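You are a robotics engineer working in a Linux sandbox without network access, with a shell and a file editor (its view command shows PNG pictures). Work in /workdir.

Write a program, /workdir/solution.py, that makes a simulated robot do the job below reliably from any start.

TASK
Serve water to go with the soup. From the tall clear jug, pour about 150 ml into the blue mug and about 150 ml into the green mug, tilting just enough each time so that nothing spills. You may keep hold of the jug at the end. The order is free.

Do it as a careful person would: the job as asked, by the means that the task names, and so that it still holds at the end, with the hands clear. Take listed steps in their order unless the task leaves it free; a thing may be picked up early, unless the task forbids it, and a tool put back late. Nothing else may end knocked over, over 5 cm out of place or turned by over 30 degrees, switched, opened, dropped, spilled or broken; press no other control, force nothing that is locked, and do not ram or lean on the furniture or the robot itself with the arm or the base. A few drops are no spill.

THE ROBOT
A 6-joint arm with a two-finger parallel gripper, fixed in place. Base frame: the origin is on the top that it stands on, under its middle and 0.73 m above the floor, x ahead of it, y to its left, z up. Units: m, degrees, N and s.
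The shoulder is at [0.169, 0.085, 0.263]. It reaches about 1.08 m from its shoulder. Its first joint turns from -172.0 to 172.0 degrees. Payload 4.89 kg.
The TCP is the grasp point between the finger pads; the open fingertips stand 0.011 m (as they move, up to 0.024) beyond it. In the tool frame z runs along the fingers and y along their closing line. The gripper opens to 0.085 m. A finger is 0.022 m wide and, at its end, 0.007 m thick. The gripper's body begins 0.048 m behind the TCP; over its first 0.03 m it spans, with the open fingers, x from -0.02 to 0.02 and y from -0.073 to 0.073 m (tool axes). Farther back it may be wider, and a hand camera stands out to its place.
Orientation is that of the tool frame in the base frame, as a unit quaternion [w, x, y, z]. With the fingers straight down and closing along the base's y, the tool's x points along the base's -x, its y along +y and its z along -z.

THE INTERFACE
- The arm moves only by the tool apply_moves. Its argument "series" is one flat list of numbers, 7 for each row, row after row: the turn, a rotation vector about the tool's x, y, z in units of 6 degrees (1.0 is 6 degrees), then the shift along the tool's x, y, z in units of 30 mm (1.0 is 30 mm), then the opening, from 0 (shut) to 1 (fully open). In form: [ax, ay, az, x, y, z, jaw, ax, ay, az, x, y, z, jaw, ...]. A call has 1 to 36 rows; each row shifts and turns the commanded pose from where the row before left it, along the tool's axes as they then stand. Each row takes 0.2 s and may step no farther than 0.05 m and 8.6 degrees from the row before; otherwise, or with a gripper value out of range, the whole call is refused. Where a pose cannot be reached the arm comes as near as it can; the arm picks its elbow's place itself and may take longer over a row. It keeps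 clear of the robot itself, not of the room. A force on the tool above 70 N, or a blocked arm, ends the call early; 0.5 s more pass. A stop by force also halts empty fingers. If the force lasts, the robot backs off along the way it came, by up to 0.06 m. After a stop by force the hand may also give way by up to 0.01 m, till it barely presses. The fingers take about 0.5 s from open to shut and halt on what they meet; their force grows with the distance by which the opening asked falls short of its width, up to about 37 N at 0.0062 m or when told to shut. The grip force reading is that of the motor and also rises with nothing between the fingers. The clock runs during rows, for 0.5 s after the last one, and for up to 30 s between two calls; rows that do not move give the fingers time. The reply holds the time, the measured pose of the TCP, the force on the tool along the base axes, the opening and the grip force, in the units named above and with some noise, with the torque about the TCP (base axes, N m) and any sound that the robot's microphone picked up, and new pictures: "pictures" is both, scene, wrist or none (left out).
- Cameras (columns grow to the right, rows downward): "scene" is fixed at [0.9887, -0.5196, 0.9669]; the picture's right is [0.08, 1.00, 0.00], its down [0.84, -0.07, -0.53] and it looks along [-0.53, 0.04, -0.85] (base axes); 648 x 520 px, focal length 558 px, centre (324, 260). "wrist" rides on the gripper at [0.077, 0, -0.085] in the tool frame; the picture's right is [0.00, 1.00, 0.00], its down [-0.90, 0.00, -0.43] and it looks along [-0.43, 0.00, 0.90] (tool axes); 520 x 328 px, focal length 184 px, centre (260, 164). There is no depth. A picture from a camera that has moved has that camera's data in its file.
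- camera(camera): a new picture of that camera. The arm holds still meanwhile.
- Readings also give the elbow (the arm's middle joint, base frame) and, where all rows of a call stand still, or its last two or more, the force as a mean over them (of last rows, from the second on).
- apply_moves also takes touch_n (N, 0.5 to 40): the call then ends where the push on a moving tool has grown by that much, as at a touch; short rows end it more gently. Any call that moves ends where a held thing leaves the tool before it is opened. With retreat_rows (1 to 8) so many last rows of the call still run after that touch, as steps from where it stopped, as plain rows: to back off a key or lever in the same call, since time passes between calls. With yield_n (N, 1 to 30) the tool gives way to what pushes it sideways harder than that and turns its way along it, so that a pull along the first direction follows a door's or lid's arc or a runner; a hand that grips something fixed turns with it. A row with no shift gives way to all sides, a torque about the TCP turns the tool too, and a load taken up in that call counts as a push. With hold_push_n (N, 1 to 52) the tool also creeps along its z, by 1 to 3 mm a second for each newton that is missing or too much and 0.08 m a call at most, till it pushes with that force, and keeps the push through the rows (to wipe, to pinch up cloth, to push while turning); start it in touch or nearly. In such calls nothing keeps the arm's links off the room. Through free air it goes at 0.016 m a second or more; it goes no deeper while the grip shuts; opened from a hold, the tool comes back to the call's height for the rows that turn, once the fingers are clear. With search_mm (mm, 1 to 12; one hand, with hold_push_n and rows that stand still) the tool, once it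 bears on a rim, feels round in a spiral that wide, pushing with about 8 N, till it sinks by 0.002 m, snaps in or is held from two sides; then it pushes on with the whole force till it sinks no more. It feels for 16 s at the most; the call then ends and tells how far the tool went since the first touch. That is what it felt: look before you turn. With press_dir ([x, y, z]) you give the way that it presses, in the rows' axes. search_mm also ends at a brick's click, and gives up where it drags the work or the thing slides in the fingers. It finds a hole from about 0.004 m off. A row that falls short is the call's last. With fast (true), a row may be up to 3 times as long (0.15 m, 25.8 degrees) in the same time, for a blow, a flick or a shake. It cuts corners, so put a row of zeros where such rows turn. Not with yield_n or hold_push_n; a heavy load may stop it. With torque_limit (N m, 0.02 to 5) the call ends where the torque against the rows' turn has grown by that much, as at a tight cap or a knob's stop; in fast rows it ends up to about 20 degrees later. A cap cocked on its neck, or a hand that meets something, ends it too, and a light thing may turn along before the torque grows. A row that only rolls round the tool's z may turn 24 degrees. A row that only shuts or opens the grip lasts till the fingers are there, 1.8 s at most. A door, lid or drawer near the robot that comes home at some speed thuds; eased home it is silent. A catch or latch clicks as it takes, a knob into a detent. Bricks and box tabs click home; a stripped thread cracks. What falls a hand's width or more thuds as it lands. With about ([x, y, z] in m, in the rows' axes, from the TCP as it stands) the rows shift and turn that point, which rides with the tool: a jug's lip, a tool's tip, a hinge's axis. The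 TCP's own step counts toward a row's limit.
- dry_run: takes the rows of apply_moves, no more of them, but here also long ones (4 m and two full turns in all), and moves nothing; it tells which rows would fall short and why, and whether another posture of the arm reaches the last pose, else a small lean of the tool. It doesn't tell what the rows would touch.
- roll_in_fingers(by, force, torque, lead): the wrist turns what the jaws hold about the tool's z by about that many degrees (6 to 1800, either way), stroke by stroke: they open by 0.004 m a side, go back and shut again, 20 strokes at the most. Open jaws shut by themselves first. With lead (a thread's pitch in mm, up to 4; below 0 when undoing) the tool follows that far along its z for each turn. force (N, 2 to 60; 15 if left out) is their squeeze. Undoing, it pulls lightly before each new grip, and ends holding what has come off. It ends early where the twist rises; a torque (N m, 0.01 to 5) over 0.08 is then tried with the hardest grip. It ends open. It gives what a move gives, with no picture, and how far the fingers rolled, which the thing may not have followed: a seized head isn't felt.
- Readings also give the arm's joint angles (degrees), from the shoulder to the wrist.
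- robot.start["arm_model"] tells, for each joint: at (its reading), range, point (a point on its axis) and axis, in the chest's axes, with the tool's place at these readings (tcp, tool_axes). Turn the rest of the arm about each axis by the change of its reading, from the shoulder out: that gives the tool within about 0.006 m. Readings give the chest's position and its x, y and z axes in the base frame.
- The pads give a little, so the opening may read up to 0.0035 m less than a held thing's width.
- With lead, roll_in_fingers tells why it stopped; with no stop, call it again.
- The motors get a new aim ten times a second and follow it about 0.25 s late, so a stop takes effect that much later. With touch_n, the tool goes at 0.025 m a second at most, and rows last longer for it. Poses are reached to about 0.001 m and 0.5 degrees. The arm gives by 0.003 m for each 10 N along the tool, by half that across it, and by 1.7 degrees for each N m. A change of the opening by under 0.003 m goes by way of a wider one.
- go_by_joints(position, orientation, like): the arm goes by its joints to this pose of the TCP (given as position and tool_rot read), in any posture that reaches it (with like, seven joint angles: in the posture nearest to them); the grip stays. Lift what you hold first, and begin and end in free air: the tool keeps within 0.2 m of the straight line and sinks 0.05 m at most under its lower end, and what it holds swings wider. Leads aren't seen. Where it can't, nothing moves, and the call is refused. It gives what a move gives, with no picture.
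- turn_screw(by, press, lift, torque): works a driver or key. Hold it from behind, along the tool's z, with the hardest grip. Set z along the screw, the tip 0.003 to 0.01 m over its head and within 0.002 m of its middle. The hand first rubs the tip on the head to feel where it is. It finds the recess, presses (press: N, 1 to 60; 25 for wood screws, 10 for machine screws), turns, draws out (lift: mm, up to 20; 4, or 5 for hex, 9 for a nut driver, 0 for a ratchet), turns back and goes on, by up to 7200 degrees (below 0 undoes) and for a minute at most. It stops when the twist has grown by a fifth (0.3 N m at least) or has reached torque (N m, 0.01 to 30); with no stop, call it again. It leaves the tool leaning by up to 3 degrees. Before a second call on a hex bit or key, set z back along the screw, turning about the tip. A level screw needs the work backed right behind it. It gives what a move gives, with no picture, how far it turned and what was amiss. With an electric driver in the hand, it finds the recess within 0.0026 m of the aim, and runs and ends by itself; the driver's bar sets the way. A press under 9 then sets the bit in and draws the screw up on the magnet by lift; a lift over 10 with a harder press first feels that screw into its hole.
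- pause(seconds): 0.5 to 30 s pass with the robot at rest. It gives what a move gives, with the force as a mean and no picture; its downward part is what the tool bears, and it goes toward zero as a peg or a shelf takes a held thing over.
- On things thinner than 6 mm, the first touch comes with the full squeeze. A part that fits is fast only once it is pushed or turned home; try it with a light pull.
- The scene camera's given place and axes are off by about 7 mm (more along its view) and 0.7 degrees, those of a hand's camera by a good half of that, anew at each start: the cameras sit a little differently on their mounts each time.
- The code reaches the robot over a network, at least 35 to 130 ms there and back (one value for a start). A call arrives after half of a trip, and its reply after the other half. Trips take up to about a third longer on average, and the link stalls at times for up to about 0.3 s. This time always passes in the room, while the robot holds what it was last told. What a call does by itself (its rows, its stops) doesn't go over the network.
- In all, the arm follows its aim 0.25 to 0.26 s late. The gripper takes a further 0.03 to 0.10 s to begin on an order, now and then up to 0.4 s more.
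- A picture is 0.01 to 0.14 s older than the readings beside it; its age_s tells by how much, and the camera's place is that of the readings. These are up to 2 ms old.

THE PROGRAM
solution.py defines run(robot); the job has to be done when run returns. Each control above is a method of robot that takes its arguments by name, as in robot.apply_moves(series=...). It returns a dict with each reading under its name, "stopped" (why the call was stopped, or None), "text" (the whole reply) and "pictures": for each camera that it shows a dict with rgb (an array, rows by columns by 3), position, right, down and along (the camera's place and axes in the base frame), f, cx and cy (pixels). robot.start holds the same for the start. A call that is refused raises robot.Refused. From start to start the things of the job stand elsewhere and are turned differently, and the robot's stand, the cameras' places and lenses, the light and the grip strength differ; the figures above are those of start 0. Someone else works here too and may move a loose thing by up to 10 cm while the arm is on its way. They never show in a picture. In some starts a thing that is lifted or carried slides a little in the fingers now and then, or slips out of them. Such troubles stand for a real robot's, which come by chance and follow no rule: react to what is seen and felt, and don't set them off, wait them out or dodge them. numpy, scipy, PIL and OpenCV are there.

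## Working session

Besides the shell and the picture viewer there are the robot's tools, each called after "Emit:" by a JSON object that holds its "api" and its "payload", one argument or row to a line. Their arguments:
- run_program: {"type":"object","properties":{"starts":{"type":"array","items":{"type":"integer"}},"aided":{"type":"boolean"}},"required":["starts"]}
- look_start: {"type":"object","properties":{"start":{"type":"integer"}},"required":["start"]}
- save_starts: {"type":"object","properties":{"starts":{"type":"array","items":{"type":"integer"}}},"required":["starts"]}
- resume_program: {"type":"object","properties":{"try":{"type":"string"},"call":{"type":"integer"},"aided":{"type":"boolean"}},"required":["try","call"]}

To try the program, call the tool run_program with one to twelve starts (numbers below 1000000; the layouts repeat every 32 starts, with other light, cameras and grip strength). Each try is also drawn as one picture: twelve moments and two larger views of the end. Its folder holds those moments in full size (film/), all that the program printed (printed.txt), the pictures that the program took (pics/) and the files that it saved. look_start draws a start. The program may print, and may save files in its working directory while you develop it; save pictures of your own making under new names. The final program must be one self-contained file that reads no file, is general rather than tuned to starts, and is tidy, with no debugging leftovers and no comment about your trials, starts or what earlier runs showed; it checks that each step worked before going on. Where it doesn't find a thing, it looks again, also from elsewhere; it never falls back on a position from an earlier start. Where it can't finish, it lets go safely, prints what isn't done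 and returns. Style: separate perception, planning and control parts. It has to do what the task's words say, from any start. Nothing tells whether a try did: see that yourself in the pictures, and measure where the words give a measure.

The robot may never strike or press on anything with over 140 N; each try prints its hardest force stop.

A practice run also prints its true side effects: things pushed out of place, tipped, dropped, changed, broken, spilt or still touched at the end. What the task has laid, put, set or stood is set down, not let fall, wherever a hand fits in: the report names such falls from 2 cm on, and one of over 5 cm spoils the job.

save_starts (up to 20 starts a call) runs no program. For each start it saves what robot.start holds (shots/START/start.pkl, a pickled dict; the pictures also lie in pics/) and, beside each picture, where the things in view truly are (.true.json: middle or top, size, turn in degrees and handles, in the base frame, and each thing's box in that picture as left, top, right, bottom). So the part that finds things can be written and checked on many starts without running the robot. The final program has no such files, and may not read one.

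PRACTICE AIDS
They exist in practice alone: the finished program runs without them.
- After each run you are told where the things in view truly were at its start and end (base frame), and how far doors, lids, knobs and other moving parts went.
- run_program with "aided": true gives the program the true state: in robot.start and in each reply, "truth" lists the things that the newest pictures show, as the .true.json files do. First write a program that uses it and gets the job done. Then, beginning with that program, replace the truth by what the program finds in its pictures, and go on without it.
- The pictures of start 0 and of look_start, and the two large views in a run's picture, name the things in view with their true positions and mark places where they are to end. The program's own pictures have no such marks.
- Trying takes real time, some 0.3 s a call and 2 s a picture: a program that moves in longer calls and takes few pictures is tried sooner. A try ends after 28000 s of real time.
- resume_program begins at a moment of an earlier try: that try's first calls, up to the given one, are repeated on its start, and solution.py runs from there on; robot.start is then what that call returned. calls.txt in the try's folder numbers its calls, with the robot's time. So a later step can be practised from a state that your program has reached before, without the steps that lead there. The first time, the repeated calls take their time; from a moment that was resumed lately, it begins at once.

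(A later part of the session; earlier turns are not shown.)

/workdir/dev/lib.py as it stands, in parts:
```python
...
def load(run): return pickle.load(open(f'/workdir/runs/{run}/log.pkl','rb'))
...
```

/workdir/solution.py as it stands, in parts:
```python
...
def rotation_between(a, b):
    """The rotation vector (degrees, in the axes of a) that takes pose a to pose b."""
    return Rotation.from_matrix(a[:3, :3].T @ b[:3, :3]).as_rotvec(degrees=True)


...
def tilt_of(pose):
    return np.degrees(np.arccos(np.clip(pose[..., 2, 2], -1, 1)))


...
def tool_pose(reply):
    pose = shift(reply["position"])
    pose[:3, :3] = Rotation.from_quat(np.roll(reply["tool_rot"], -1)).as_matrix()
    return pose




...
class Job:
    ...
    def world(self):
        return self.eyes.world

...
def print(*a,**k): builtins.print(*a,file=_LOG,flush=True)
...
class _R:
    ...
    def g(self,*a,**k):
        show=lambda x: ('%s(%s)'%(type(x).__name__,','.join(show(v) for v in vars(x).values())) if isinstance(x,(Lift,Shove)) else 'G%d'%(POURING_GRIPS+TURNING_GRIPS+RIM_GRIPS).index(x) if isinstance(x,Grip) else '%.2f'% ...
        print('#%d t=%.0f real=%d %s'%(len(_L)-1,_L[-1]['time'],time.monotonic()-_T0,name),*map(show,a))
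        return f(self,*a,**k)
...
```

View /workdir/runs/023_start1346/film.png

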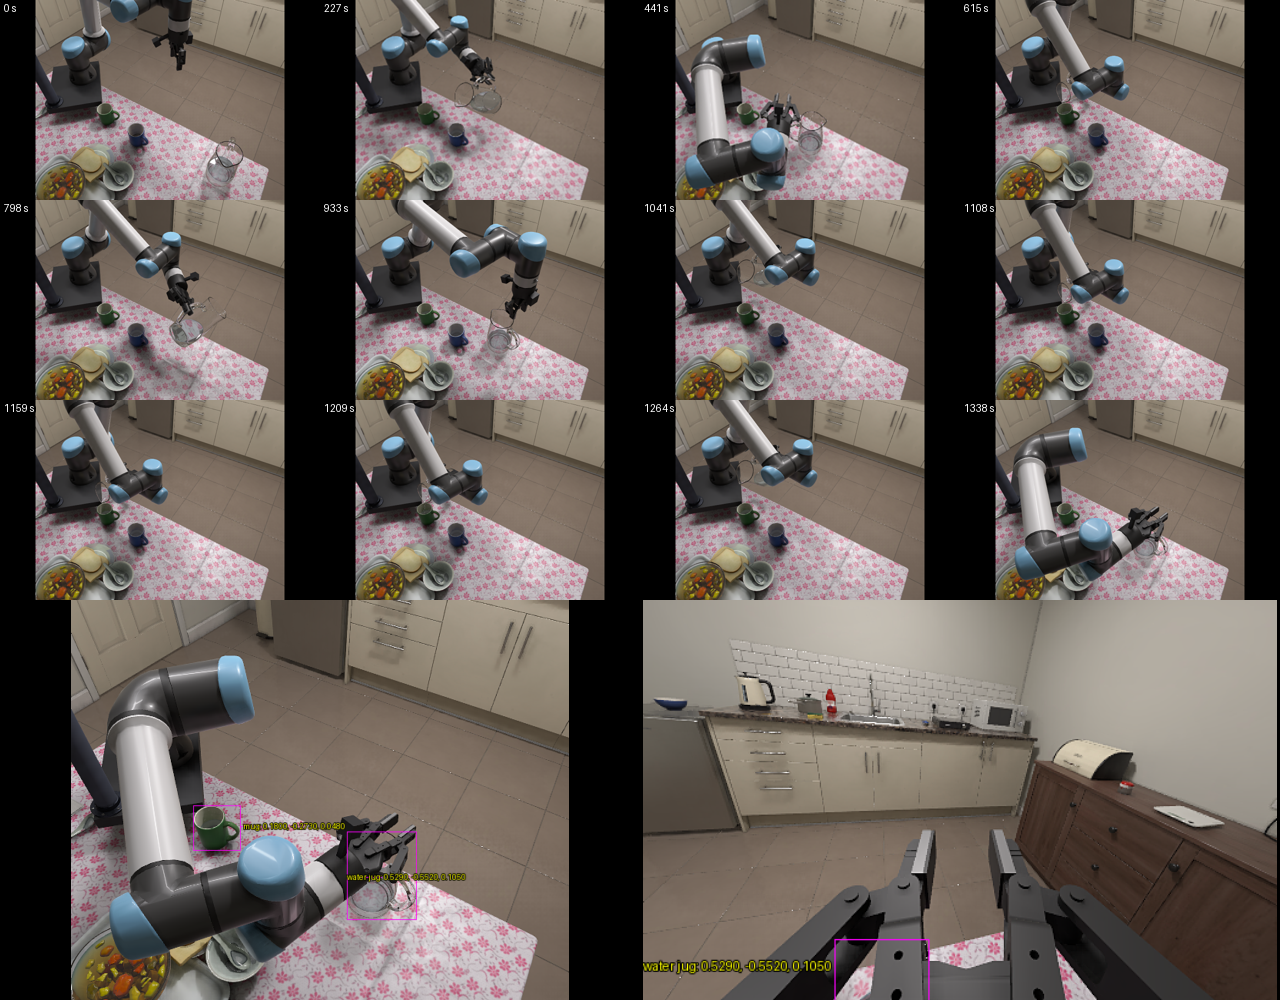

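```bash
cd /workdir; cat src/22_things.py src/23_hold.py src/24_world.py; cat dev/tail.py
```

```text
def polish(score, start, steps):
    """The parameters near start at which score is greatest, and that score."""
    start, steps = np.array(start, float), np.array(steps, float)
    simplex = np.vstack([np.zeros(len(start)), np.eye(len(start))])
    best = minimize(lambda v: -score(start + v * steps), simplex[0], method="Nelder-Mead",
                    options={"initial_simplex": simplex, "xatol": 0.03, "fatol": 1e-3})
    return start + best.x * steps, -best.fun


def summits(scores, grid, apart, count):
    """The grid's points with the highest scores that are no nearer to each other than apart."""
    tops = np.argwhere((scores == ndimage.maximum_filter(scores, int(2 * apart / grid.cell) + 1)) & (scores > 0))
    return [grid.points[tuple(top)] for top in sorted(tops, key=lambda top: -scores[tuple(top)])[:count]]


def darkness(views, points):
    """How clearly the views agree that a thin dark line runs through the points."""
    seen = sum(view.sample(view.open, points) for view in views)
    return sum(view.sample(view.dark_lines, points) for view in views) / np.maximum(seen, 0.4 * len(views) + 0.1)


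def round_rims(views, grid, radius, height, count):
    """The likeliest places of upright glasses with such a rim."""
    reach = int(radius / grid.cell) + 8
    off = np.hypot(*np.mgrid[-reach:reach + 1, -reach:reach + 1]) * grid.cell - radius
    on, near = np.exp(-(off / 0.002) ** 2), np.exp(-(off / 0.008) ** 2)
    scores = cv2.filter2D(darkness(views, grid.points + height * Z), -1, on / on.sum() - near / near.sum())
    return summits(scores, grid, 0.02, count)


def standing(x, y, yaw):
    return shift(np.stack(np.broadcast_arrays(x, y, 0.0), axis=-1)) @ turn(Z, yaw)


def rim_score(views, poses, rims):
    """How much darker the first outline is than the two that run beside it."""
    on, inside, outside = (darkness(views, place(poses, rim)).mean(axis=-1) for rim in rims)
    return on - (inside + outside) / 2


JUG_RIMS = [Jug.rim(120, grown) for grown in (0.0, -0.005, 0.005)]
TUMBLER_RIMS = [ring(Tumbler.RADIUS + grown, Tumbler.HEIGHT, 60) for grown in (0.0, -0.007, 0.007)]


def find_jug(views, grid):
    """The pose of the standing jug, told by its rim and spout, and how clear the match is."""
    found = []
    yaws = np.arange(0.0, 360.0, 10.0)
    for centre in round_rims(views, grid, Jug.RIM_RADIUS, Jug.RIM_Z, 4):
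        yaw = yaws[np.argmax(rim_score(views, standing(*centre[:2], yaws), JUG_RIMS))]
        found.append(polish(lambda v: rim_score(views, standing(*v), JUG_RIMS), (*centre[:2], yaw), (0.002, 0.002, 6)))
    if not found:
        return None, 0.0
    best, score = max(found, key=lambda item: item[1])
    return standing(*best), score


def find_tumblers(views, grid):
    found = []
    for centre in round_rims(views, grid, Tumbler.RADIUS, Tumbler.HEIGHT, 12):
        nearest = sorted(views, key=lambda view: np.linalg.norm(view.eye - centre))[:7]
        best, score = polish(lambda v: rim_score(nearest, standing(*v, 0), TUMBLER_RIMS), centre[:2], (0.002, 0.002))
        found += [np.r_[best, 0]] if score > 0.14 else []
    return found


def mug_samples():
    """Points (toward the camera, across, up) that show a mug's colour, and points round them that don't."""
    side = heading(np.linspace(-70, 70, 7))
    wall = np.vstack([side * Mug.RADIUS + z * Z for z in np.linspace(0.012, Mug.HEIGHT - 0.007, 5)])
    mouth = np.vstack([side * r + Mug.HEIGHT * Z for r in (Mug.RADIUS - 0.003, 0.02)])
    beside = [(0, s * (Mug.RADIUS + 0.005), z) for s in (-1, 1) for z in (0.01, 0.035, 0.06, 0.085)]
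    return wall, mouth, np.vstack([beside, side * (Mug.RADIUS + 0.003)])


MUG_SAMPLES = mug_samples()


def mug_score(views, colour, centres):
    """Near 1 where the views show a mug of this colour, and the share of a full view that this rests on."""
    total = weight = 0.0
    for view in views:
        toward = view.eye - centres
        slant = np.clip(3 * (np.hypot(toward[..., 0], toward[..., 1]) - Mug.RADIUS) / view.eye[2], 0, 1)
        poses = shift(centres) @ turn(Z, bearing(toward))
        shares, seen = [], []
        for samples in MUG_SAMPLES:
            points = place(poses, samples)
            seen.append(view.sample(view.open, points).mean(axis=-1))
            shares.append(view.sample(view.colours[colour], points).mean(axis=-1) / (seen[-1] + 0.01))
        share = slant * np.min(seen, axis=0)
        total, weight = total + share * (shares[0] - shares[1] - shares[2]), weight + share
    return total / np.maximum(weight, 0.25 * len(views) + 0.15), weight


def find_mug(views, colour, grid):
    """Where the mug of this colour stands, and how clear the match is."""
    likely = sum(view.sample(view.colours[colour], grid.points + Mug.HEIGHT / 2 * Z) for view in views) > 0.3
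    likely = ndimage.binary_dilation(likely, iterations=int(0.03 / grid.cell))
    scores = np.zeros(grid.shape)
    if likely.any():
        scores[likely] = mug_score(views, colour, grid.points[likely])[0]
    found = [polish(lambda v: mug_score(views, colour, np.r_[v, 0])[0], centre[:2], (0.005, 0.005))
             for centre in summits(scores, grid, 0.04, 2)]
    if not found:
        return None, 0.0
    best, score = max(found, key=lambda item: item[1])
    return np.r_[best, 0], score


def find_mug_handle(views, colour, centre):
    """The direction of this mug's handle, or None if the views leave it in doubt."""
    yaws = np.arange(0.0, 360.0, 10.0)
    points = place(standing(*centre[:2], yaws), Mug.LOOP)
    seen = sum(view.sample(view.open, points) for view in views)
    scores = (sum(view.sample(view.colours[colour], points) for view in views) / np.maximum(seen, 2)).mean(axis=-1)
    best = yaws[np.argmax(scores)]
    return best if scores.max() > 0.15 + scores[np.abs(wrap(yaws - best)) > 45].max() else None


def bare_cloth(views, grid):
    """For each view, the cells where it shows the same print as another view, and so the table's top."""
    def size(length):
        return (int(length / grid.cell) | 1,) * 2

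    def blurred(image, length):
        return cv2.GaussianBlur(image, (0, 0), length / grid.cell)

    prints = []
    for view in views:
        plan = np.log(blurred(view.sample(view.pattern, grid.points), 0.003) + 10)
        plan = np.clip(plan - blurred(plan, 0.008), -0.06, 0.06)
        plan *= cv2.erode(view.sample(view.open, grid.points), np.ones(size(0.015)))
        prints.append(plan / np.sqrt(cv2.blur(plan * plan, size(0.04)) + 0.008 ** 2))
    agreed = np.zeros((len(views),) + grid.shape, bool)
    for a, b in itertools.combinations(range(len(views)), 2):
        if np.linalg.norm(views[a].eye - views[b].eye) > 0.12:
            agreed[[a, b]] |= cv2.blur(prints[a] * prints[b], size(0.04)) > 0.62
    disc = cv2.getStructuringElement(cv2.MORPH_ELLIPSE, size(0.022))
    return [cv2.erode(cv2.morphologyEx(cells.astype(np.uint8), cv2.MORPH_CLOSE, disc), disc) for cells in agreed]


def map_table(views, fine, grid, tallest=0.17):
    """The cells known to be table, and layer by layer from the cloth up, those that no camera has seen through."""
    bare = bare_cloth(views, fine)

    def lookup(cells, points):
        return ndimage.map_coordinates(cells, fine.index(points), order=0) > 0

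    seen = ndimage.binary_opening(lookup(np.sum(bare, axis=0) // 3, grid.points), iterations=1)
    parts, count = ndimage.label(seen)
    top = parts == 1 + np.argmax(np.bincount(parts.ravel(), minlength=count + 2)[1:])
    table = np.zeros(grid.shape, np.uint8)
    if top.any():
        cv2.fillConvexPoly(table, cv2.convexHull(np.argwhere(top)[:, ::-1].astype(np.int32)), 1)
    unseen = np.ones((round(tallest / grid.cell),) + grid.shape, bool)
    for layer, z in zip(unseen, itertools.count(0.0, grid.cell)):
        for view, cells in zip(views, bare):
            landing = view.eye + (grid.points + z * Z - view.eye) * view.eye[2] / (view.eye[2] - z)
            layer &= ~lookup(cells, landing)
    return table > 0, unseen


def blurred_maps(maps, blur):
    return np.array([cv2.GaussianBlur(image, (0, 0), blur) for image in maps]) * (1 + blur / 2)


def evidence(view, maps, jugs, curve):
    """For each pose of the jug: along how many pixels the view's maps bear out this curve on it."""
    pixels = view.project(place(jugs, curve))
    steps = np.gradient(pixels, axis=-2)
    ways = np.round(bearing(steps) / 22.5).astype(int) % 8
    column, row = np.moveaxis(pixels.round().astype(int), -1, 0)
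    inside = (column >= 0) & (column < maps.shape[2]) & (row >= 0) & (row < maps.shape[1])
    lengths = np.minimum(np.linalg.norm(steps, axis=-1), 6) * inside
    return np.sum(maps[ways, row * inside, column * inside] * lengths, axis=-1)


def held_jug_score(view, blur, likely):
    """A function that tells how well the view bears out poses of the jug that lie near the likely one."""
    ridges = blurred_maps(view.ridges, blur)
    outlines = Jug.outlines(place(np.linalg.inv(likely), view.eye[None])[0]) if view.name == "wrist" else []
    edges = blurred_maps(view.edges, blur) if outlines else None

    def score(jugs):
        sight = view.eye - place(jugs, Jug.RIM_Z * Z[None])[:, 0]
        width = view.focal * 2 * Jug.RIM_RADIUS * np.abs(np.sum(sight * jugs[:, :3, 2], -1)) / np.sum(sight ** 2, -1)
        share = np.clip(0.6 + width / 12, 0, 1)         # seen edge on, the rim's halves are one line
        return (share * evidence(view, ridges, jugs, JUG_RIMS[0])
                + sum(evidence(view, edges, jugs, curve) for curve in outlines))

    return score


SLIPS = np.array([      # the tool's usual shifts and turns on the strap, in the jug's axes
    (-0.001, 0, 0.005, 0, -7.0, 0),                                     # along it
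    (0, 0.008, 0, 0, 0, 0),                                             # across it
    (0, 0, 0, 5.0, 0, 3.4),                                             # about the line to the centre of weight
    (0, 0, 0, -1.7, 0, 2.5), (0.0015, 0, 0, 0, 0, 0), (0, 0, 0.003, 0, 0, 0)])      # play


def find_hold(views, reply, grip, last, weight):
    """The tool's pose in the held jug's frame, from the jug's image, the wrist's torque and the way straps slip."""
    tool, torque = tool_pose(reply), np.array(reply["wrist_torque"])
    centre = Jug.centre_of_weight(tilt_of(tool @ np.linalg.inv(last)), weight)
    turned = grip.pose[:3, :3] @ rotation_between(grip.pose, last)
    before = np.linalg.solve(SLIPS.T, np.r_[last[:3, 3] - grip.pose[:3, 3], turned])

    def holds(slips):
        return shift(grip.pose[:3, 3]) @ small_motion(slips @ SLIPS) @ shift(-grip.pose[:3, 3]) @ grip.pose

    def unlikelihood(slips, jugs):
        lever = place(jugs, centre[None])[:, 0] - tool[:3, 3]
        misfits = np.c_[(slips - before)[:, :3], slips[:, 2] / 1.5, slips[:, 3:],
                        (np.cross(lever, -weight * Z) - torque)[:, :2] / 0.03]
        return 3 * np.log1p(misfits ** 2 / 6).sum(axis=1)

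    random = np.random.default_rng(0)
    slips, best = before * (1, 1, 1, 0, 0, 0) + random.normal(0, 1, (9000, 6)), before[None]
    slips[:4000, 0] = random.uniform(-1, 6, 4000)
    for blur, step in ((4, 0.3), (3, 0.25), (2, 0.2), (1.5, 0.12), (1, 0.07), (0.7, 0.04), (0.7, 0.0)):
        jugs, likely = tool @ np.linalg.inv(holds(slips)), tool @ np.linalg.inv(holds(best)[0])
        scores = sum(held_jug_score(view, blur, likely)(jugs) for view in views) / 10 - unlikelihood(slips, jugs)
        best = slips[np.argsort(-scores)[:int(500 * step) + 1]]
        slips = np.vstack([best, best[random.integers(len(best), size=2000)] + random.normal(0, step, (2000, 6))])
    return holds(best)[0]


@dataclass
class World:
    """What has been found on the table."""
    grid: Grid
    table: np.ndarray       # the cells that are table
    clutter: np.ndarray     # for each cell the height of things other than those below
    jug: np.ndarray         # its pose while it stands
    mugs: dict              # colour: the middle of its foot
    handles: dict           # colour: the direction of its handle, where that is known
    tumblers: list
    lookout: np.ndarray     # where the fixed camera is


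def clutter_of(grid, table, unseen, known):
    """The heights of all but the known things (centre, radius), carried on beyond the part of the table in view.

    Things are built up from their feet through what is unseen, and may spread on the way, as bowls and plates do.
    """
    inner = ndimage.binary_erosion(table, iterations=3)
    unknown = np.any((grid.points < ArmModel.PLATE[0] - 0.04) | (grid.points > ArmModel.PLATE[1] + 0.04), axis=-1)
    for centre, radius in known:
        unknown &= np.linalg.norm(grid.points - centre, axis=-1) > radius
    unseen = unseen & unknown
    parts, _ = ndimage.label(ndimage.binary_opening(unseen[0], np.ones((3, 3))) & inner)
    solid = (parts > 0) & (np.bincount(parts.ravel())[parts] * grid.cell ** 2 >= 0.05 ** 2)
    near_feet = ndimage.distance_transform_edt(~solid, sampling=grid.cell) < 0.08
    heights = np.zeros(grid.shape)
    for layer, top in zip(unseen, itertools.count(grid.cell, grid.cell)):
        solid = layer & near_feet & ndimage.binary_dilation(solid, iterations=3)
        heights[solid] = top
    flat_rims = unknown & ndimage.binary_dilation((heights > 0) & inner, iterations=4)
    heights = np.maximum(heights, 0.025 * flat_rims)
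    return heights[tuple(ndimage.distance_transform_edt(~inner, return_distances=False, return_indices=True))]


class Eyes:
    """Turns the robot's replies into views, and keeps the world up to date with them."""
    CLEAR_JUG = 0.19        # scores from which a thing counts as found
    CLEAR_AT_A_GLANCE = 0.33
    CLEAR_MUG = 0.25

    def __init__(self, arm):
        self.arm = arm
        self.mounts = {"scene": np.eye(4), "wrist": np.eye(4)}
        self.world = None

    def views(self, *replies):
        views = []
        for reply in replies:
            for name, picture in reply["pictures"].items():
                views.append(View(name, picture, self.mounts[name]))
                if name == "scene":
                    views[-1].hide(np.vstack(self.arm.spheres(joint_readings(reply))))
        return views

    def glance(self, reply):
        """Roughly where the things of the job stand, from the fixed camera alone."""
        views = [view for view in self.views(reply) if view.name == "scene"]
        eye, sight = views[0].eye, views[0].pose[:3, 2]
        middle = eye - sight * eye[2] / sight[2]
        jug, score = find_jug(views, Grid.around(middle, 0.75, 0.002))
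        places = [jug[:3, 3]] if score > self.CLEAR_AT_A_GLANCE else []
        for colour in COLOURS:
            centre, score = find_mug(views, colour, Grid.around(middle, 0.75, 0.01))
            places += [centre] if score > self.CLEAR_MUG else []
        return np.mean(places or [middle], axis=0)

    def map(self, replies, middle):
        """Builds the world from pictures all over the table; returns the names of what isn't found."""
        fine, grid = Grid.around(middle, 0.72, 0.002), Grid.around(middle, 0.72, 0.01)
        self.mounts.update(calibrate(self.views(*replies), fine))
        views = self.views(*replies)
        jug, score = find_jug(views, fine)
        mugs = {colour: find_mug(views, colour, grid) for colour in COLOURS}
        missing = ["the jug"] * int(score < self.CLEAR_JUG)
        missing += [f"the {colour} mug" for colour, (_, score) in mugs.items() if score < self.CLEAR_MUG]
        if missing:
            return missing
        mugs = {colour: centre for colour, (centre, _) in mugs.items()}
        known = [(jug[:3, 3], 0.10), (place(jug, 0.08 * X[None])[0], 0.06)] + [(at, 0.10) for at in mugs.values()]
        tumblers = [centre for centre in find_tumblers(views, fine)
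                    if all(np.linalg.norm(centre - other) > 0.07 for other in [jug[:3, 3], *mugs.values()])]
        table, unseen = map_table(views, fine, grid)
        clutter = clutter_of(grid, table, unseen, known + [(centre, 0.075) for centre in tumblers])
        handles = {colour: find_mug_handle(views, colour, centre) for colour, centre in mugs.items()}
        lookout = next(view.eye for view in views if view.name == "scene")
        self.world = World(grid, table, clutter, jug, mugs, handles, tumblers, lookout)
        return []

    def place_jug(self, *replies):
        """Finds the standing jug anew near where it is thought to be; False if it isn't there."""
        jug, score = find_jug(self.views(*replies), Grid.around(self.world.jug[:3, 3], 0.22, 0.002))
        if score > self.CLEAR_JUG:
            self.world = replace(self.world, jug=jug)
        return score > self.CLEAR_JUG

    def jug_has_moved(self, reply):
        """Whether these pictures show the standing jug elsewhere than it was."""
        views, known = self.views(reply), self.world.jug
        jug, score = find_jug(views, Grid.around(known[:3, 3], 0.2, 0.002))
        if score < max(self.CLEAR_AT_A_GLANCE, rim_score(views, known, JUG_RIMS) + 0.15):
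            return False
        if np.linalg.norm(jug[:3, 3] - known[:3, 3]) < 0.008:
            return False
        self.world = replace(self.world, jug=jug)
        return True

    def follow_mugs(self, reply):
        """Notes mugs that have been moved; returns the colours of those that are seen and of those that moved."""
        views, seen, moved = self.views(reply), set(), set()
        for colour, known in self.world.mugs.items():
            centre, score = find_mug(views, colour, Grid.around(known, 0.2, 0.01))
            if score < self.CLEAR_MUG:
                continue
            seen.add(colour)
            if np.linalg.norm(centre - known) > 0.012 and score > mug_score(views, colour, known)[0] + 0.2:
                moved.add(colour)
                self.world = replace(self.world, mugs={**self.world.mugs, colour: centre},
                                     handles={**self.world.handles, colour: None})
        return seen, moved

    def hold(self, reply, grip, last, weight):
        """How the carried jug now lies in the fingers; the last hold stands unless it has clearly changed."""
        hold = find_hold(self.views(reply), reply, grip, last, weight)
        lips = place(np.linalg.inv([last, hold]), Jug.LIP[None])
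        return hold if np.linalg.norm(lips[1] - lips[0]) > 0.005 else last


# ---- development harness ----
import pickle,time,builtins,traceback,functools
_LOG=open('out.txt','w'); _L=[]; _EV=[]; _T0=time.monotonic()
def print(*a,**k): builtins.print(*a,file=_LOG,flush=True)
def _truth_jug(r):
    j=[t for t in r.get('truth',[]) if t['name']=='water jug']
    if not j: return None
    j=j[0]; c,h=np.array(j['centre']),np.array(j['handles'][0]); C,H=np.array([0.0238,0,0.105]),np.array([0.1048,0,0.134])
    def pose(v): return shift(v[:3])@turn(Z,v[3])@turn(Y,-v[4])@turn(X,v[5])
    def res(v):
        T=pose(v); p=place(T,np.array([C,H]))
        return np.r_[(p[0]-c)/0.0004,(p[1]-h)/0.0004,(tilt_of(T)-j['tilt'])/0.4,wrap(bearing(T[:3,0])-j['yaw'])/0.4,v[5]/5.0]
    return pose(least_squares(res,np.r_[c-[0,0,0.08],j['yaw'],j['tilt'],0.]).x)
class _R:
    def __init__(s,r): s.r=r; s.start=r.start; s.Refused=r.Refused; _L.append(r.start); s.job=None
    def __getattr__(s,n):
        def f(**k):
            r=getattr(s.r,n)(**k); j=s.job
            _L.append(dict(r,call=n,args=k,hold=j.hold,aloft=j.aloft,aim=j.arm.aim,mounts=j.eyes.mounts,grip=None if j.grip is None else j.grip.pose))
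            if r.get('stopped'): print('   stopped:',r['stopped'][:120])
            return r
        return f
def _trace(cls,name):
    f=getattr(cls,name)
    @functools.wraps(f)
    def g(self,*a,**k):
        show=lambda x: ('%s(%s)'%(type(x).__name__,','.join(show(v) for v in vars(x).values())) if isinstance(x,(Lift,Shove)) else 'G%d'%(POURING_GRIPS+TURNING_GRIPS+RIM_GRIPS).index(x) if isinstance(x,Grip) else '%.2f'%x if isinstance(x,float) else x if isinstance(x,str) else '.')
        print('#%d t=%.0f real=%d %s'%(len(_L)-1,_L[-1]['time'],time.monotonic()-_T0,name),*map(show,a))
        return f(self,*a,**k)
    setattr(cls,name,g)
for _n in ('survey','look_closely','take','shove','lift','fill','come_over','trickle','set_down','stand_up','let_go'): _trace(Job,_n)
if TRUE_HOLD:
    def _hold(self,reply,grip,last,weight):
        J=_truth_jug(reply); return last if J is None else np.linalg.inv(J)@tool_pose(reply)
    Eyes.hold=_hold
_run=run; _init=Job.__init__
def _jinit(self,robot): _init(self,robot); robot.job=self
Job.__init__=_jinit
def run(robot):
    R=_R(robot)
    try: _run(R)
    except Exception: print(traceback.format_exc()); builtins.print('CRASH')
    finally:
        pickle.dump(_L,open('log.pkl','wb')); w=R.job.world
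        if w is not None: pickle.dump({**vars(w),'grid':vars(w.grid)},open('world.pkl','wb'))
        builtins.print(' '.join('%.0f'%v for v in R.job.served.values()))
```

```bash
cd /workdir; export OMP_NUM_THREADS=1; cat dev/lib.py; cat > /tmp/r1346.py <<'E'
import sys; sys.path.insert(0,'/workdir/dev')
import pickle, numpy as np
src=open('/workdir/runs/023_start1346/solution.py').read().split('TRUE_HOLD=')[0]
import types
S=types.ModuleType('S'); sys.modules['S']=S; exec(src,S.__dict__)
L=pickle.load(open('/workdir/runs/023_start1346/log.pkl','rb'))
w=pickle.load(open('/workdir/runs/023_start1346/world.pkl','rb'))
print(w['mugs'])
np.set_printoptions(precision=3,suppress=True,linewidth=200)
for i,r in enumerate(L):
    if i and r.get('hold') is not None and (44<=i<=96 or 145<=i<=177 or 225<=i<=235 or 311<=i<=351):
        h=r['hold'];g=r['grip']
        jug=S.tool_pose(r)@np.linalg.inv(h)
        print(i,r['call'],'%.0f'%r['time'],'pics' if r.get('pictures') else '    ','tilt %.1f'%S.tilt_of(jug),'fz %.2f'%r['contact_force'][2],'gap %.4f sq %.1f'%(r['finger_gap'],r['finger_force']),'d',(h[:3,3]-g[:3,3])*1000,'rot',S.rotation_between(g,h))
E
python /tmp/r1346.py
```

```text
import sys,pickle,json,glob,time
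sys.path.insert(0,'/workdir/dev')
for _f in sorted(glob.glob('/workdir/src/*.py')): exec(compile(open(_f).read(),_f,'exec'))
from vis import hcat,save
def truth_of(things):
    out={}; mugs=[]
    for t in things:
        if t['name']=='mug': mugs.append((np.array(t['centre'])*[1,1,0]-0.019*heading(t['yaw']),t['yaw']))
        if t['name']=='water jug': out['jug']=(np.array(t['centre'])*[1,1,0]-0.0238*heading(t['yaw']),t['yaw'])
    out['mugs']=mugs
    return out
def shot(s):
    st=pickle.load(open(f'/workdir/shots/{s}/start.pkl','rb'))
    return st,truth_of(json.load(open(glob.glob(f'/workdir/shots/{s}/pics/*scene.true.json')[0]))['things'])
def load(run): return pickle.load(open(f'/workdir/runs/{run}/log.pkl','rb'))
def survey_of(L,n=8):
    V=[]
    for r in L[1:]:
        for k,p in r.get('pictures',{}).items():
            V.append(View(k,p))
        if sum(v.name=='wrist' for v in V)>=n and any(v.name=='scene' for v in V): break
    return V
RUNS10=[f'010_start{s}' for s in (8,61,35,4,13,45,0,9,12,14,18,21)]
RUNS9=[f'009_start{s}' for s in (3,4,7,8,13,26,29,34,35,36,45,61)]
def dots(im,px,col=(0,255,0),r=0,scale=1):
    for p in px:
        cv2.circle(im,(int(round((p[0]+0.5)*scale-0.5)),int(round((p[1]+0.5)*scale-0.5))),r,col,-1)
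import os
def calibrated(run):
    L=load(run); V=survey_of(L,8 if run[:3]=='010' else 6); f=f'/tmp/cal_{run}.pkl'
    if not os.path.exists(f): pickle.dump(calibrate(V,Grid((-0.1,-1.2),(1.1,0.1),0.002)),open(f,'wb'))
    m=pickle.load(open(f,'rb'))
    for v in V: v.pose=v.stated@m[v.name]
    return L,V,m
def true_jug(r,guess=None):
    """jug pose from the truth; roll about its x axis from the bounding data"""
    j=[t for t in r['truth'] if t['name']=='water jug'][0]
    c,h=np.array(j['centre']),np.array(j['handles'][0]); C,H=np.array([0.0238,0,0.105]),np.array([0.1048,0,0.134])
    def pose(v): return shift(v[:3])@turn(Z,v[3])@turn(Y,-v[4])@turn(X,v[5])
    def res(v):
        T=pose(v); p=place(T,np.array([C,H]))
        return np.r_[(p[0]-c)/0.0004,(p[1]-h)/0.0004,(np.degrees(np.arccos(np.clip(T[2,2],-1,1)))-j['tilt'])/0.4,wrap(bearing(T[:3,0])-j['yaw'])/0.4,v[5]/5.0]
    return pose(least_squares(res,np.r_[c-[0,0,0.08],j['yaw'],j['tilt'],0.]).x)
def inhand(run):
    L,V,m=calibrated(run)
    return [(r,View('wrist',r['pictures']['wrist'],m['wrist']),true_jug(r)) for r in L if 'wrist' in r.get('pictures',{}) and 0.005<r['finger_gap']<0.019]
def world_of(run):
    w=pickle.load(open(f'/workdir/runs/{run}/world.pkl','rb')); g=Grid.__new__(Grid); vars(g).update(w['grid']); w['grid']=g
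    return World(**w)
{'blue': array([ 0.30072278, -0.42994482,  0.        ]), 'green': array([ 0.16405042, -0.26205173,  0.        ])}
44 apply_moves 97 pics tilt 44.1 fz -14.20 gap 0.0149 sq 20.4 d [0. 0. 0.] rot [0. 0. 0.]
45 apply_moves 106      tilt 43.9 fz -13.90 gap 0.0149 sq 20.7 d [0. 0. 0.] rot [0. 0. 0.]
46 pause 126      tilt 43.9 fz -13.70 gap 0.0149 sq 20.9 d [0. 0. 0.] rot [0. 0. 0.]
47 apply_moves 127 pics tilt 43.8 fz -14.30 gap 0.0149 sq 20.3 d [0. 0. 0.] rot [0. 0. 0.]
48 apply_moves 133      tilt 64.3 fz -14.30 gap 0.0149 sq 21.0 d [0. 0. 0.] rot [0. 0. 0.]
49 apply_moves 134 pics tilt 64.3 fz -13.80 gap 0.0149 sq 20.9 d [0. 0. 0.] rot [0. 0. 0.]
50 apply_moves 139      tilt 66.2 fz -14.10 gap 0.0149 sq 20.9 d [0. 0. 0.] rot [0. 0. 0.]
51 apply_moves 142 pics tilt 66.2 fz -14.70 gap 0.0149 sq 21.1 d [0. 0. 0.] rot [0. 0. 0.]
52 apply_moves 145      tilt 67.7 fz -13.70 gap 0.0149 sq 20.4 d [0. 0. 0.] rot [0. 0. 0.]
53 apply_moves 148 pics tilt 67.7 fz -13.60 gap 0.0149 sq 20.4 d [0. 0. 0.] rot [0. 0. 0.]
54 apply_moves 152      tilt 68.8 fz -13.80 gap 0.0149 sq 21.0 d [0. 0. 0.] rot [0. 0. 0.]
55 apply_moves 155 pics tilt 68.8 fz -14.00 gap 0.0149 sq 20.7 d [0. 0. 0.] rot [0. 0. 0.]
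56 apply_moves 159      tilt 70.0 fz -14.00 gap 0.0149 sq 21.3 d [0. 0. 0.] rot [0. 0. 0.]
57 apply_moves 162 pics tilt 70.2 fz -14.30 gap 0.0149 sq 21.4 d [0. 0. 0.] rot [0. 0. 0.]
58 apply_moves 166      tilt 71.4 fz -14.90 gap 0.0149 sq 20.9 d [0. 0. 0.] rot [0. 0. 0.]
59 apply_moves 169 pics tilt 71.4 fz -13.70 gap 0.0149 sq 20.7 d [0. 0. 0.] rot [0. 0. 0.]
60 apply_moves 173      tilt 72.7 fz -13.20 gap 0.0149 sq 20.6 d [0. 0. 0.] rot [0. 0. 0.]
61 apply_moves 176 pics tilt 72.7 fz -13.80 gap 0.0149 sq 20.9 d [0. 0. 0.] rot [0. 0. 0.]
62 apply_moves 179      tilt 73.7 fz -12.90 gap 0.0149 sq 21.3 d [0. 0. 0.] rot [0. 0. 0.]
63 apply_moves 186 pics tilt 73.7 fz -13.20 gap 0.0149 sq 20.5 d [0. 0. 0.] rot [0. 0. 0.]
64 apply_moves 191      tilt 72.5 fz -12.90 gap 0.0149 sq 20.5 d [-1.016 -4.618  1.995] rot [-0.473  1.218  1.847]
65 apply_moves 199 pics tilt 72.5 fz -13.10 gap 0.0149 sq 20.6 d [-1.016 -4.618  1.995] rot [-0.473  1.218  1.847]
66 apply_moves 207      tilt 44.3 fz -11.60 gap 0.0149 sq 20.9 d [-1.016 -4.618  1.995] rot [-0.473  1.218  1.847]
67 pause 227      tilt 44.3 fz -12.60 gap 0.0143 sq 20.7 d [-1.016 -4.618  1.995] rot [-0.473  1.218  1.847]
68 apply_moves 228 pics tilt 44.3 fz -13.80 gap 0.0143 sq 20.8 d [-1.016 -4.618  1.995] rot [-0.473  1.218  1.847]
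69 apply_moves 236      tilt 44.4 fz -13.50 gap 0.0143 sq 21.3 d [-1.016 -4.618  1.995] rot [-0.473  1.218  1.847]
70 apply_moves 242      tilt 44.2 fz -13.70 gap 0.0143 sq 20.7 d [-1.016 -4.618  1.995] rot [-0.473  1.218  1.847]
71 apply_moves 248      tilt 43.9 fz -12.40 gap 0.0143 sq 20.8 d [-1.016 -4.618  1.995] rot [-0.473  1.218  1.847]
72 pause 268      tilt 43.9 fz -12.60 gap 0.0143 sq 20.5 d [-1.016 -4.618  1.995] rot [-0.473  1.218  1.847]
73 apply_moves 269 pics tilt 43.9 fz -12.90 gap 0.0143 sq 21.1 d [-1.016 -4.618  1.995] rot [-0.473  1.218  1.847]
74 apply_moves 276      tilt 68.5 fz -13.30 gap 0.0143 sq 21.0 d [-0.59  -7.352 -0.048] rot [-4.336  4.663 -1.23 ]
75 apply_moves 277 pics tilt 68.5 fz -12.90 gap 0.0143 sq 20.9 d [-0.59  -7.352 -0.048] rot [-4.336  4.663 -1.23 ]
76 apply_moves 283      tilt 70.5 fz -11.90 gap 0.0143 sq 21.3 d [-1.572 -9.994  1.155] rot [-4.83   4.594  0.868]
77 apply_moves 286 pics tilt 70.5 fz -13.10 gap 0.0143 sq 20.6 d [-1.572 -9.994  1.155] rot [-4.83   4.594  0.868]
78 apply_moves 291      tilt 74.1 fz -13.20 gap 0.0143 sq 21.4 d [ -0.498 -11.936  -0.518] rot [-6.648  7.092 -1.594]
79 apply_moves 294 pics tilt 74.1 fz -12.00 gap 0.0143 sq 20.7 d [ -0.498 -11.936  -0.518] rot [-6.648  7.092 -1.594]
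80 apply_moves 298      tilt 75.5 fz -12.10 gap 0.0149 sq 20.9 d [ -0.498 -11.936  -0.518] rot [-6.648  7.092 -1.594]
81 apply_moves 301 pics tilt 75.5 fz -13.10 gap 0.0149 sq 20.8 d [ -0.498 -11.936  -0.518] rot [-6.648  7.092 -1.594]
82 apply_moves 305      tilt 76.6 fz -13.10 gap 0.0149 sq 21.0 d [ -0.498 -11.936  -0.518] rot [-6.648  7.092 -1.594]
83 apply_moves 308 pics tilt 76.6 fz -12.20 gap 0.0149 sq 20.9 d [ -0.498 -11.936  -0.518] rot [-6.648  7.092 -1.594]
84 apply_moves 311      tilt 78.0 fz -13.00 gap 0.0157 sq 21.6 d [ -0.498 -11.936  -0.518] rot [-6.648  7.092 -1.594]
85 apply_moves 314 pics tilt 78.0 fz -13.00 gap 0.0157 sq 20.8 d [ -0.498 -11.936  -0.518] rot [-6.648  7.092 -1.594]
86 apply_moves 318      tilt 77.0 fz -11.90 gap 0.0157 sq 20.7 d [ -0.599 -17.499  -0.27 ] rot [-7.62   7.024  0.796]
87 apply_moves 321 pics tilt 77.0 fz -12.10 gap 0.0157 sq 21.3 d [ -0.599 -17.499  -0.27 ] rot [-7.62   7.024  0.796]
88 apply_moves 329      tilt 72.1 fz -12.40 gap 0.0157 sq 20.7 d [ -2.378 -10.58    3.757] rot [-1.249  3.386  7.12 ]
89 apply_moves 332 pics tilt 72.1 fz -12.60 gap 0.0157 sq 20.7 d [ -2.378 -10.58    3.757] rot [-1.249  3.386  7.12 ]
90 apply_moves 336      tilt 73.1 fz -13.20 gap 0.0157 sq 20.5 d [ -2.378 -10.58    3.757] rot [-1.249  3.386  7.12 ]
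91 apply_moves 338 pics tilt 73.1 fz -13.00 gap 0.0157 sq 20.5 d [ -2.378 -10.58    3.757] rot [-1.249  3.386  7.12 ]
92 apply_moves 342      tilt 74.5 fz -12.90 gap 0.0157 sq 20.5 d [ -2.378 -10.58    3.757] rot [-1.249  3.386  7.12 ]
93 apply_moves 345 pics tilt 74.5 fz -12.40 gap 0.0157 sq 21.2 d [ -2.378 -10.58    3.757] rot [-1.249  3.386  7.12 ]
94 apply_moves 353      tilt 44.2 fz -12.40 gap 0.0147 sq 20.6 d [ -2.378 -10.58    3.757] rot [-1.249  3.386  7.12 ]
95 pause 374      tilt 44.2 fz -12.50 gap 0.0147 sq 21.1 d [ -2.378 -10.58    3.757] rot [-1.249  3.386  7.12 ]
96 apply_moves 374 pics tilt 44.2 fz -12.80 gap 0.0147 sq 20.7 d [ -2.378 -10.58    3.757] rot [-1.249  3.386  7.12 ]
145 apply_moves 489 pics tilt 43.7 fz -12.70 gap 0.0149 sq 21.0 d [0. 0. 0.] rot [0. 0. 0.]
146 apply_moves 498      tilt 43.8 fz -12.30 gap 0.0149 sq 21.1 d [0. 0. 0.] rot [0. 0. 0.]
147 apply_moves 505      tilt 43.9 fz -12.80 gap 0.0149 sq 20.9 d [0. 0. 0.] rot [0. 0. 0.]
148 apply_moves 512      tilt 44.5 fz -12.90 gap 0.0161 sq 17.6 d [0. 0. 0.] rot [0. 0. 0.]
149 pause 532      tilt 44.6 fz -12.60 gap 0.0161 sq 17.6 d [0. 0. 0.] rot [0. 0. 0.]
150 apply_moves 533 pics tilt 44.6 fz -12.70 gap 0.0161 sq 18.1 d [0. 0. 0.] rot [0. 0. 0.]
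151 apply_moves 541      tilt 69.7 fz -12.20 gap 0.0171 sq 15.9 d [0. 0. 0.] rot [0. 0. 0.]
152 apply_moves 542 pics tilt 69.7 fz -12.60 gap 0.0171 sq 15.8 d [0. 0. 0.] rot [0. 0. 0.]
153 apply_moves 550      tilt 71.7 fz -12.20 gap 0.0176 sq 16.1 d [-0.86   8.775  3.581] rot [-2.352  5.006 -3.234]
154 apply_moves 553 pics tilt 71.7 fz -12.70 gap 0.0176 sq 15.6 d [-0.86   8.775  3.581] rot [-2.352  5.006 -3.234]
155 apply_moves 558      tilt 71.6 fz -13.10 gap 0.0178 sq 15.7 d [-0.98  10.395  3.55 ] rot [-0.352  4.372 -5.26 ]
156 apply_moves 561 pics tilt 71.6 fz -12.50 gap 0.0178 sq 16.0 d [-0.98  10.395  3.55 ] rot [-0.352  4.372 -5.26 ]
157 apply_moves 565      tilt 73.2 fz -12.50 gap 0.0182 sq 15.4 d [-0.98  10.395  3.55 ] rot [-0.352  4.372 -5.26 ]
158 apply_moves 568 pics tilt 73.2 fz -12.40 gap 0.0186 sq 15.2 d [-0.98  10.395  3.55 ] rot [-0.352  4.372 -5.26 ]
159 apply_moves 573      tilt 71.3 fz -13.70 gap 0.0186 sq 16.2 d [-1.66  10.739  4.213] rot [-0.433  3.996 -9.035]
160 apply_moves 576 pics tilt 71.3 fz -12.50 gap 0.0186 sq 16.1 d [-1.66  10.739  4.213] rot [-0.433  3.996 -9.035]
161 apply_moves 580      tilt 72.5 fz -13.10 gap 0.0186 sq 15.4 d [-1.66  10.739  4.213] rot [-0.433  3.996 -9.035]
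162 apply_moves 583 pics tilt 72.5 fz -12.40 gap 0.0186 sq 15.6 d [-1.66  10.739  4.213] rot [-0.433  3.996 -9.035]
163 apply_moves 586      tilt 73.9 fz -12.00 gap 0.0186 sq 16.4 d [-1.66  10.739  4.213] rot [-0.433  3.996 -9.035]
164 apply_moves 590 pics tilt 73.9 fz -12.90 gap 0.0186 sq 15.9 d [-1.66  10.739  4.213] rot [-0.433  3.996 -9.035]
165 apply_moves 594      tilt 74.8 fz -12.30 gap 0.0186 sq 15.6 d [-1.66  10.739  4.213] rot [-0.433  3.996 -9.035]
166 apply_moves 597 pics tilt 74.9 fz -11.80 gap 0.0186 sq 15.6 d [-1.66  10.739  4.213] rot [-0.433  3.996 -9.035]
167 apply_moves 601      tilt 76.2 fz -11.80 gap 0.0186 sq 16.1 d [-1.66  10.739  4.213] rot [-0.433  3.996 -9.035]
168 apply_moves 604 pics tilt 76.2 fz -11.10 gap 0.0186 sq 15.5 d [-1.66  10.739  4.213] rot [-0.433  3.996 -9.035]
169 apply_moves 608      tilt 77.6 fz -11.80 gap 0.0192 sq 15.0 d [-1.66  10.739  4.213] rot [-0.433  3.996 -9.035]
170 apply_moves 615 pics tilt 77.6 fz -11.60 gap 0.0196 sq 15.5 d [-1.66  10.739  4.213] rot [-0.433  3.996 -9.035]
171 apply_moves 620      tilt 73.4 fz -12.20 gap 0.0196 sq 14.3 d [-2.172 13.297  7.85 ] rot [  0.792   4.232 -15.805]
172 apply_moves 628 pics tilt 73.4 fz -12.60 gap 0.0196 sq 15.5 d [-2.172 13.297  7.85 ] rot [  0.792   4.232 -15.805]
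173 apply_moves 631      tilt 74.4 fz -11.70 gap 0.0198 sq 15.4 d [-2.172 13.297  7.85 ] rot [  0.792   4.232 -15.805]
174 apply_moves 638 pics tilt 74.4 fz -12.10 gap 0.0198 sq 14.4 d [-2.172 13.297  7.85 ] rot [  0.792   4.232 -15.805]
175 apply_moves 646      tilt 44.0 fz -11.80 gap 0.0164 sq 16.4 d [-2.56  14.738  7.695] rot [  2.246   4.725 -17.096]
176 pause 667      tilt 44.2 fz -11.90 gap 0.0164 sq 17.0 d [-2.56  14.738  7.695] rot [  2.246   4.725 -17.096]
177 apply_moves 668 pics tilt 44.2 fz -12.30 gap 0.0164 sq 16.6 d [-2.56  14.738  7.695] rot [  2.246   4.725 -17.096]
225 apply_moves 787      tilt 17.2 fz -9.80 gap 0.0152 sq 20.7 d [0. 0. 0.] rot [0. 0. 0.]
226 apply_moves 791      tilt 33.8 fz -10.80 gap 0.0152 sq 21.4 d [0. 0. 0.] rot [0. 0. 0.]
227 apply_moves 795      tilt 43.6 fz -12.10 gap 0.0152 sq 20.7 d [0. 0. 0.] rot [0. 0. 0.]
228 pause 797      tilt 43.6 fz -11.60 gap 0.0152 sq 20.7 d [0. 0. 0.] rot [0. 0. 0.]
229 apply_moves 798 pics tilt 43.6 fz -11.70 gap 0.0152 sq 20.5 d [0. 0. 0.] rot [0. 0. 0.]
230 apply_moves 806      tilt 44.2 fz -11.60 gap 0.0148 sq 21.0 d [0. 0. 0.] rot [0. 0. 0.]
231 apply_moves 813      tilt 44.3 fz -12.30 gap 0.0161 sq 15.6 d [0. 0. 0.] rot [0. 0. 0.]
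232 apply_moves 820      tilt 44.1 fz -11.40 gap 0.0157 sq 14.1 d [0. 0. 0.] rot [0. 0. 0.]
233 pause 840      tilt 44.1 fz -12.10 gap 0.0157 sq 14.5 d [0. 0. 0.] rot [0. 0. 0.]
234 apply_moves 841 pics tilt 44.1 fz -12.20 gap 0.0157 sq 15.0 d [0. 0. 0.] rot [0. 0. 0.]
235 apply_moves 844 pics tilt 44.0 fz -11.40 gap 0.0157 sq 15.3 d [-1.381 18.373  1.85 ] rot [ 0.411 -0.507 -0.068]
311 apply_moves 1007 pics tilt 43.7 fz -12.30 gap 0.0151 sq 20.8 d [0. 0. 0.] rot [0. 0. 0.]
312 apply_moves 1015      tilt 44.0 fz -11.30 gap 0.0151 sq 20.9 d [0. 0. 0.] rot [0. 0. 0.]
313 apply_moves 1019      tilt 44.4 fz -12.80 gap 0.0151 sq 20.8 d [0. 0. 0.] rot [0. 0. 0.]
314 pause 1040      tilt 44.4 fz -12.00 gap 0.0151 sq 20.2 d [0. 0. 0.] rot [0. 0. 0.]
315 apply_moves 1041 pics tilt 44.4 fz -12.20 gap 0.0151 sq 20.6 d [0. 0. 0.] rot [0. 0. 0.]
316 apply_moves 1049      tilt 71.3 fz -12.10 gap 0.0151 sq 20.9 d [-2.041  1.463  1.348] rot [-2.871  0.215 -0.184]
317 apply_moves 1050 pics tilt 71.3 fz -11.30 gap 0.0151 sq 21.1 d [-2.041  1.463  1.348] rot [-2.871  0.215 -0.184]
318 apply_moves 1055      tilt 73.6 fz -12.60 gap 0.0151 sq 20.7 d [-2.041  1.463  1.348] rot [-2.871  0.215 -0.184]
319 apply_moves 1063 pics tilt 73.6 fz -12.10 gap 0.0151 sq 20.9 d [-2.041  1.463  1.348] rot [-2.871  0.215 -0.184]
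320 apply_moves 1066      tilt 74.5 fz -12.50 gap 0.0151 sq 20.7 d [-2.041  1.463  1.348] rot [-2.871  0.215 -0.184]
321 apply_moves 1074 pics tilt 74.5 fz -11.50 gap 0.0151 sq 21.0 d [-2.041  1.463  1.348] rot [-2.871  0.215 -0.184]
322 apply_moves 1078      tilt 75.5 fz -12.50 gap 0.0151 sq 20.0 d [-2.041  1.463  1.348] rot [-2.871  0.215 -0.184]
323 apply_moves 1085 pics tilt 75.4 fz -11.40 gap 0.0151 sq 21.0 d [-2.041  1.463  1.348] rot [-2.871  0.215 -0.184]
324 apply_moves 1089      tilt 73.7 fz -11.70 gap 0.0151 sq 20.9 d [-0.828 -1.06   2.471] rot [-3.259  0.227 -2.295]
325 apply_moves 1096 pics tilt 73.7 fz -13.00 gap 0.0151 sq 20.9 d [-0.828 -1.06   2.471] rot [-3.259  0.227 -2.295]
326 apply_moves 1100      tilt 74.8 fz -10.90 gap 0.0151 sq 21.0 d [-0.828 -1.06   2.471] rot [-3.259  0.227 -2.295]
327 apply_moves 1108 pics tilt 74.8 fz -12.70 gap 0.0151 sq 20.8 d [-0.828 -1.06   2.471] rot [-3.259  0.227 -2.295]
328 apply_moves 1114      tilt 76.0 fz -12.30 gap 0.0151 sq 21.0 d [-0.828 -1.06   2.471] rot [-3.259  0.227 -2.295]
329 apply_moves 1121 pics tilt 76.0 fz -13.20 gap 0.0151 sq 21.1 d [-0.828 -1.06   2.471] rot [-3.259  0.227 -2.295]
330 apply_moves 1126      tilt 76.8 fz -11.70 gap 0.0151 sq 20.5 d [-0.828 -1.06   2.471] rot [-3.259  0.227 -2.295]
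331 apply_moves 1133 pics tilt 76.8 fz -12.50 gap 0.0151 sq 21.1 d [-0.828 -1.06   2.471] rot [-3.259  0.227 -2.295]
332 apply_moves 1139      tilt 77.5 fz -10.20 gap 0.0151 sq 20.6 d [-0.828 -1.06   2.471] rot [-3.259  0.227 -2.295]
333 apply_moves 1146 pics tilt 77.5 fz -11.50 gap 0.0151 sq 21.0 d [-0.828 -1.06   2.471] rot [-3.259  0.227 -2.295]
334 apply_moves 1151      tilt 78.3 fz -11.80 gap 0.0161 sq 21.1 d [-0.828 -1.06   2.471] rot [-3.259  0.227 -2.295]
335 apply_moves 1159 pics tilt 78.3 fz -12.20 gap 0.0161 sq 20.4 d [-0.828 -1.06   2.471] rot [-3.259  0.227 -2.295]
336 apply_moves 1166      tilt 73.7 fz -12.20 gap 0.0157 sq 20.9 d [-1.832  1.466  6.317] rot [-2.293 -0.349 -9.922]
337 apply_moves 1174 pics tilt 73.7 fz -11.20 gap 0.0157 sq 20.9 d [-1.832  1.466  6.317] rot [-2.293 -0.349 -9.922]
338 apply_moves 1178      tilt 74.7 fz -12.30 gap 0.0157 sq 20.8 d [-1.832  1.466  6.317] rot [-2.293 -0.349 -9.922]
339 apply_moves 1185 pics tilt 74.7 fz -11.70 gap 0.0157 sq 21.0 d [-1.832  1.466  6.317] rot [-2.293 -0.349 -9.922]
340 apply_moves 1189      tilt 75.9 fz -11.20 gap 0.0157 sq 21.2 d [-1.832  1.466  6.317] rot [-2.293 -0.349 -9.922]
341 apply_moves 1197 pics tilt 75.9 fz -12.60 gap 0.0157 sq 21.6 d [-1.832  1.466  6.317] rot [-2.293 -0.349 -9.922]
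342 apply_moves 1201      tilt 76.6 fz -12.50 gap 0.0157 sq 20.6 d [-1.832  1.466  6.317] rot [-2.293 -0.349 -9.922]
343 apply_moves 1209 pics tilt 76.6 fz -12.30 gap 0.0157 sq 21.3 d [-1.832  1.466  6.317] rot [-2.293 -0.349 -9.922]
344 apply_moves 1212      tilt 77.0 fz -12.20 gap 0.0157 sq 20.6 d [-1.832  1.466  6.317] rot [-2.293 -0.349 -9.922]
345 apply_moves 1220 pics tilt 77.0 fz -12.00 gap 0.0157 sq 21.0 d [-1.832  1.466  6.317] rot [-2.293 -0.349 -9.922]
346 apply_moves 1225      tilt 77.5 fz -10.60 gap 0.0162 sq 20.9 d [-1.832  1.466  6.317] rot [-2.293 -0.349 -9.922]
347 apply_moves 1233 pics tilt 77.5 fz -11.90 gap 0.0162 sq 20.8 d [-1.832  1.466  6.317] rot [-2.293 -0.349 -9.922]
348 apply_moves 1243      tilt 44.2 fz -11.90 gap 0.0150 sq 21.2 d [-1.832  1.466  6.317] rot [-2.293 -0.349 -9.922]
349 pause 1263      tilt 44.2 fz -11.80 gap 0.0150 sq 21.1 d [-1.832  1.466  6.317] rot [-2.293 -0.349 -9.922]
350 apply_moves 1264 pics tilt 44.2 fz -11.40 gap 0.0150 sq 20.8 d [-1.832  1.466  6.317] rot [-2.293 -0.349 -9.922]
351 apply_moves 1268 pics tilt 46.9 fz -11.90 gap 0.0150 sq 21.2 d [-2.875  2.715  6.092] rot [-2.217  0.11  -7.171]
```

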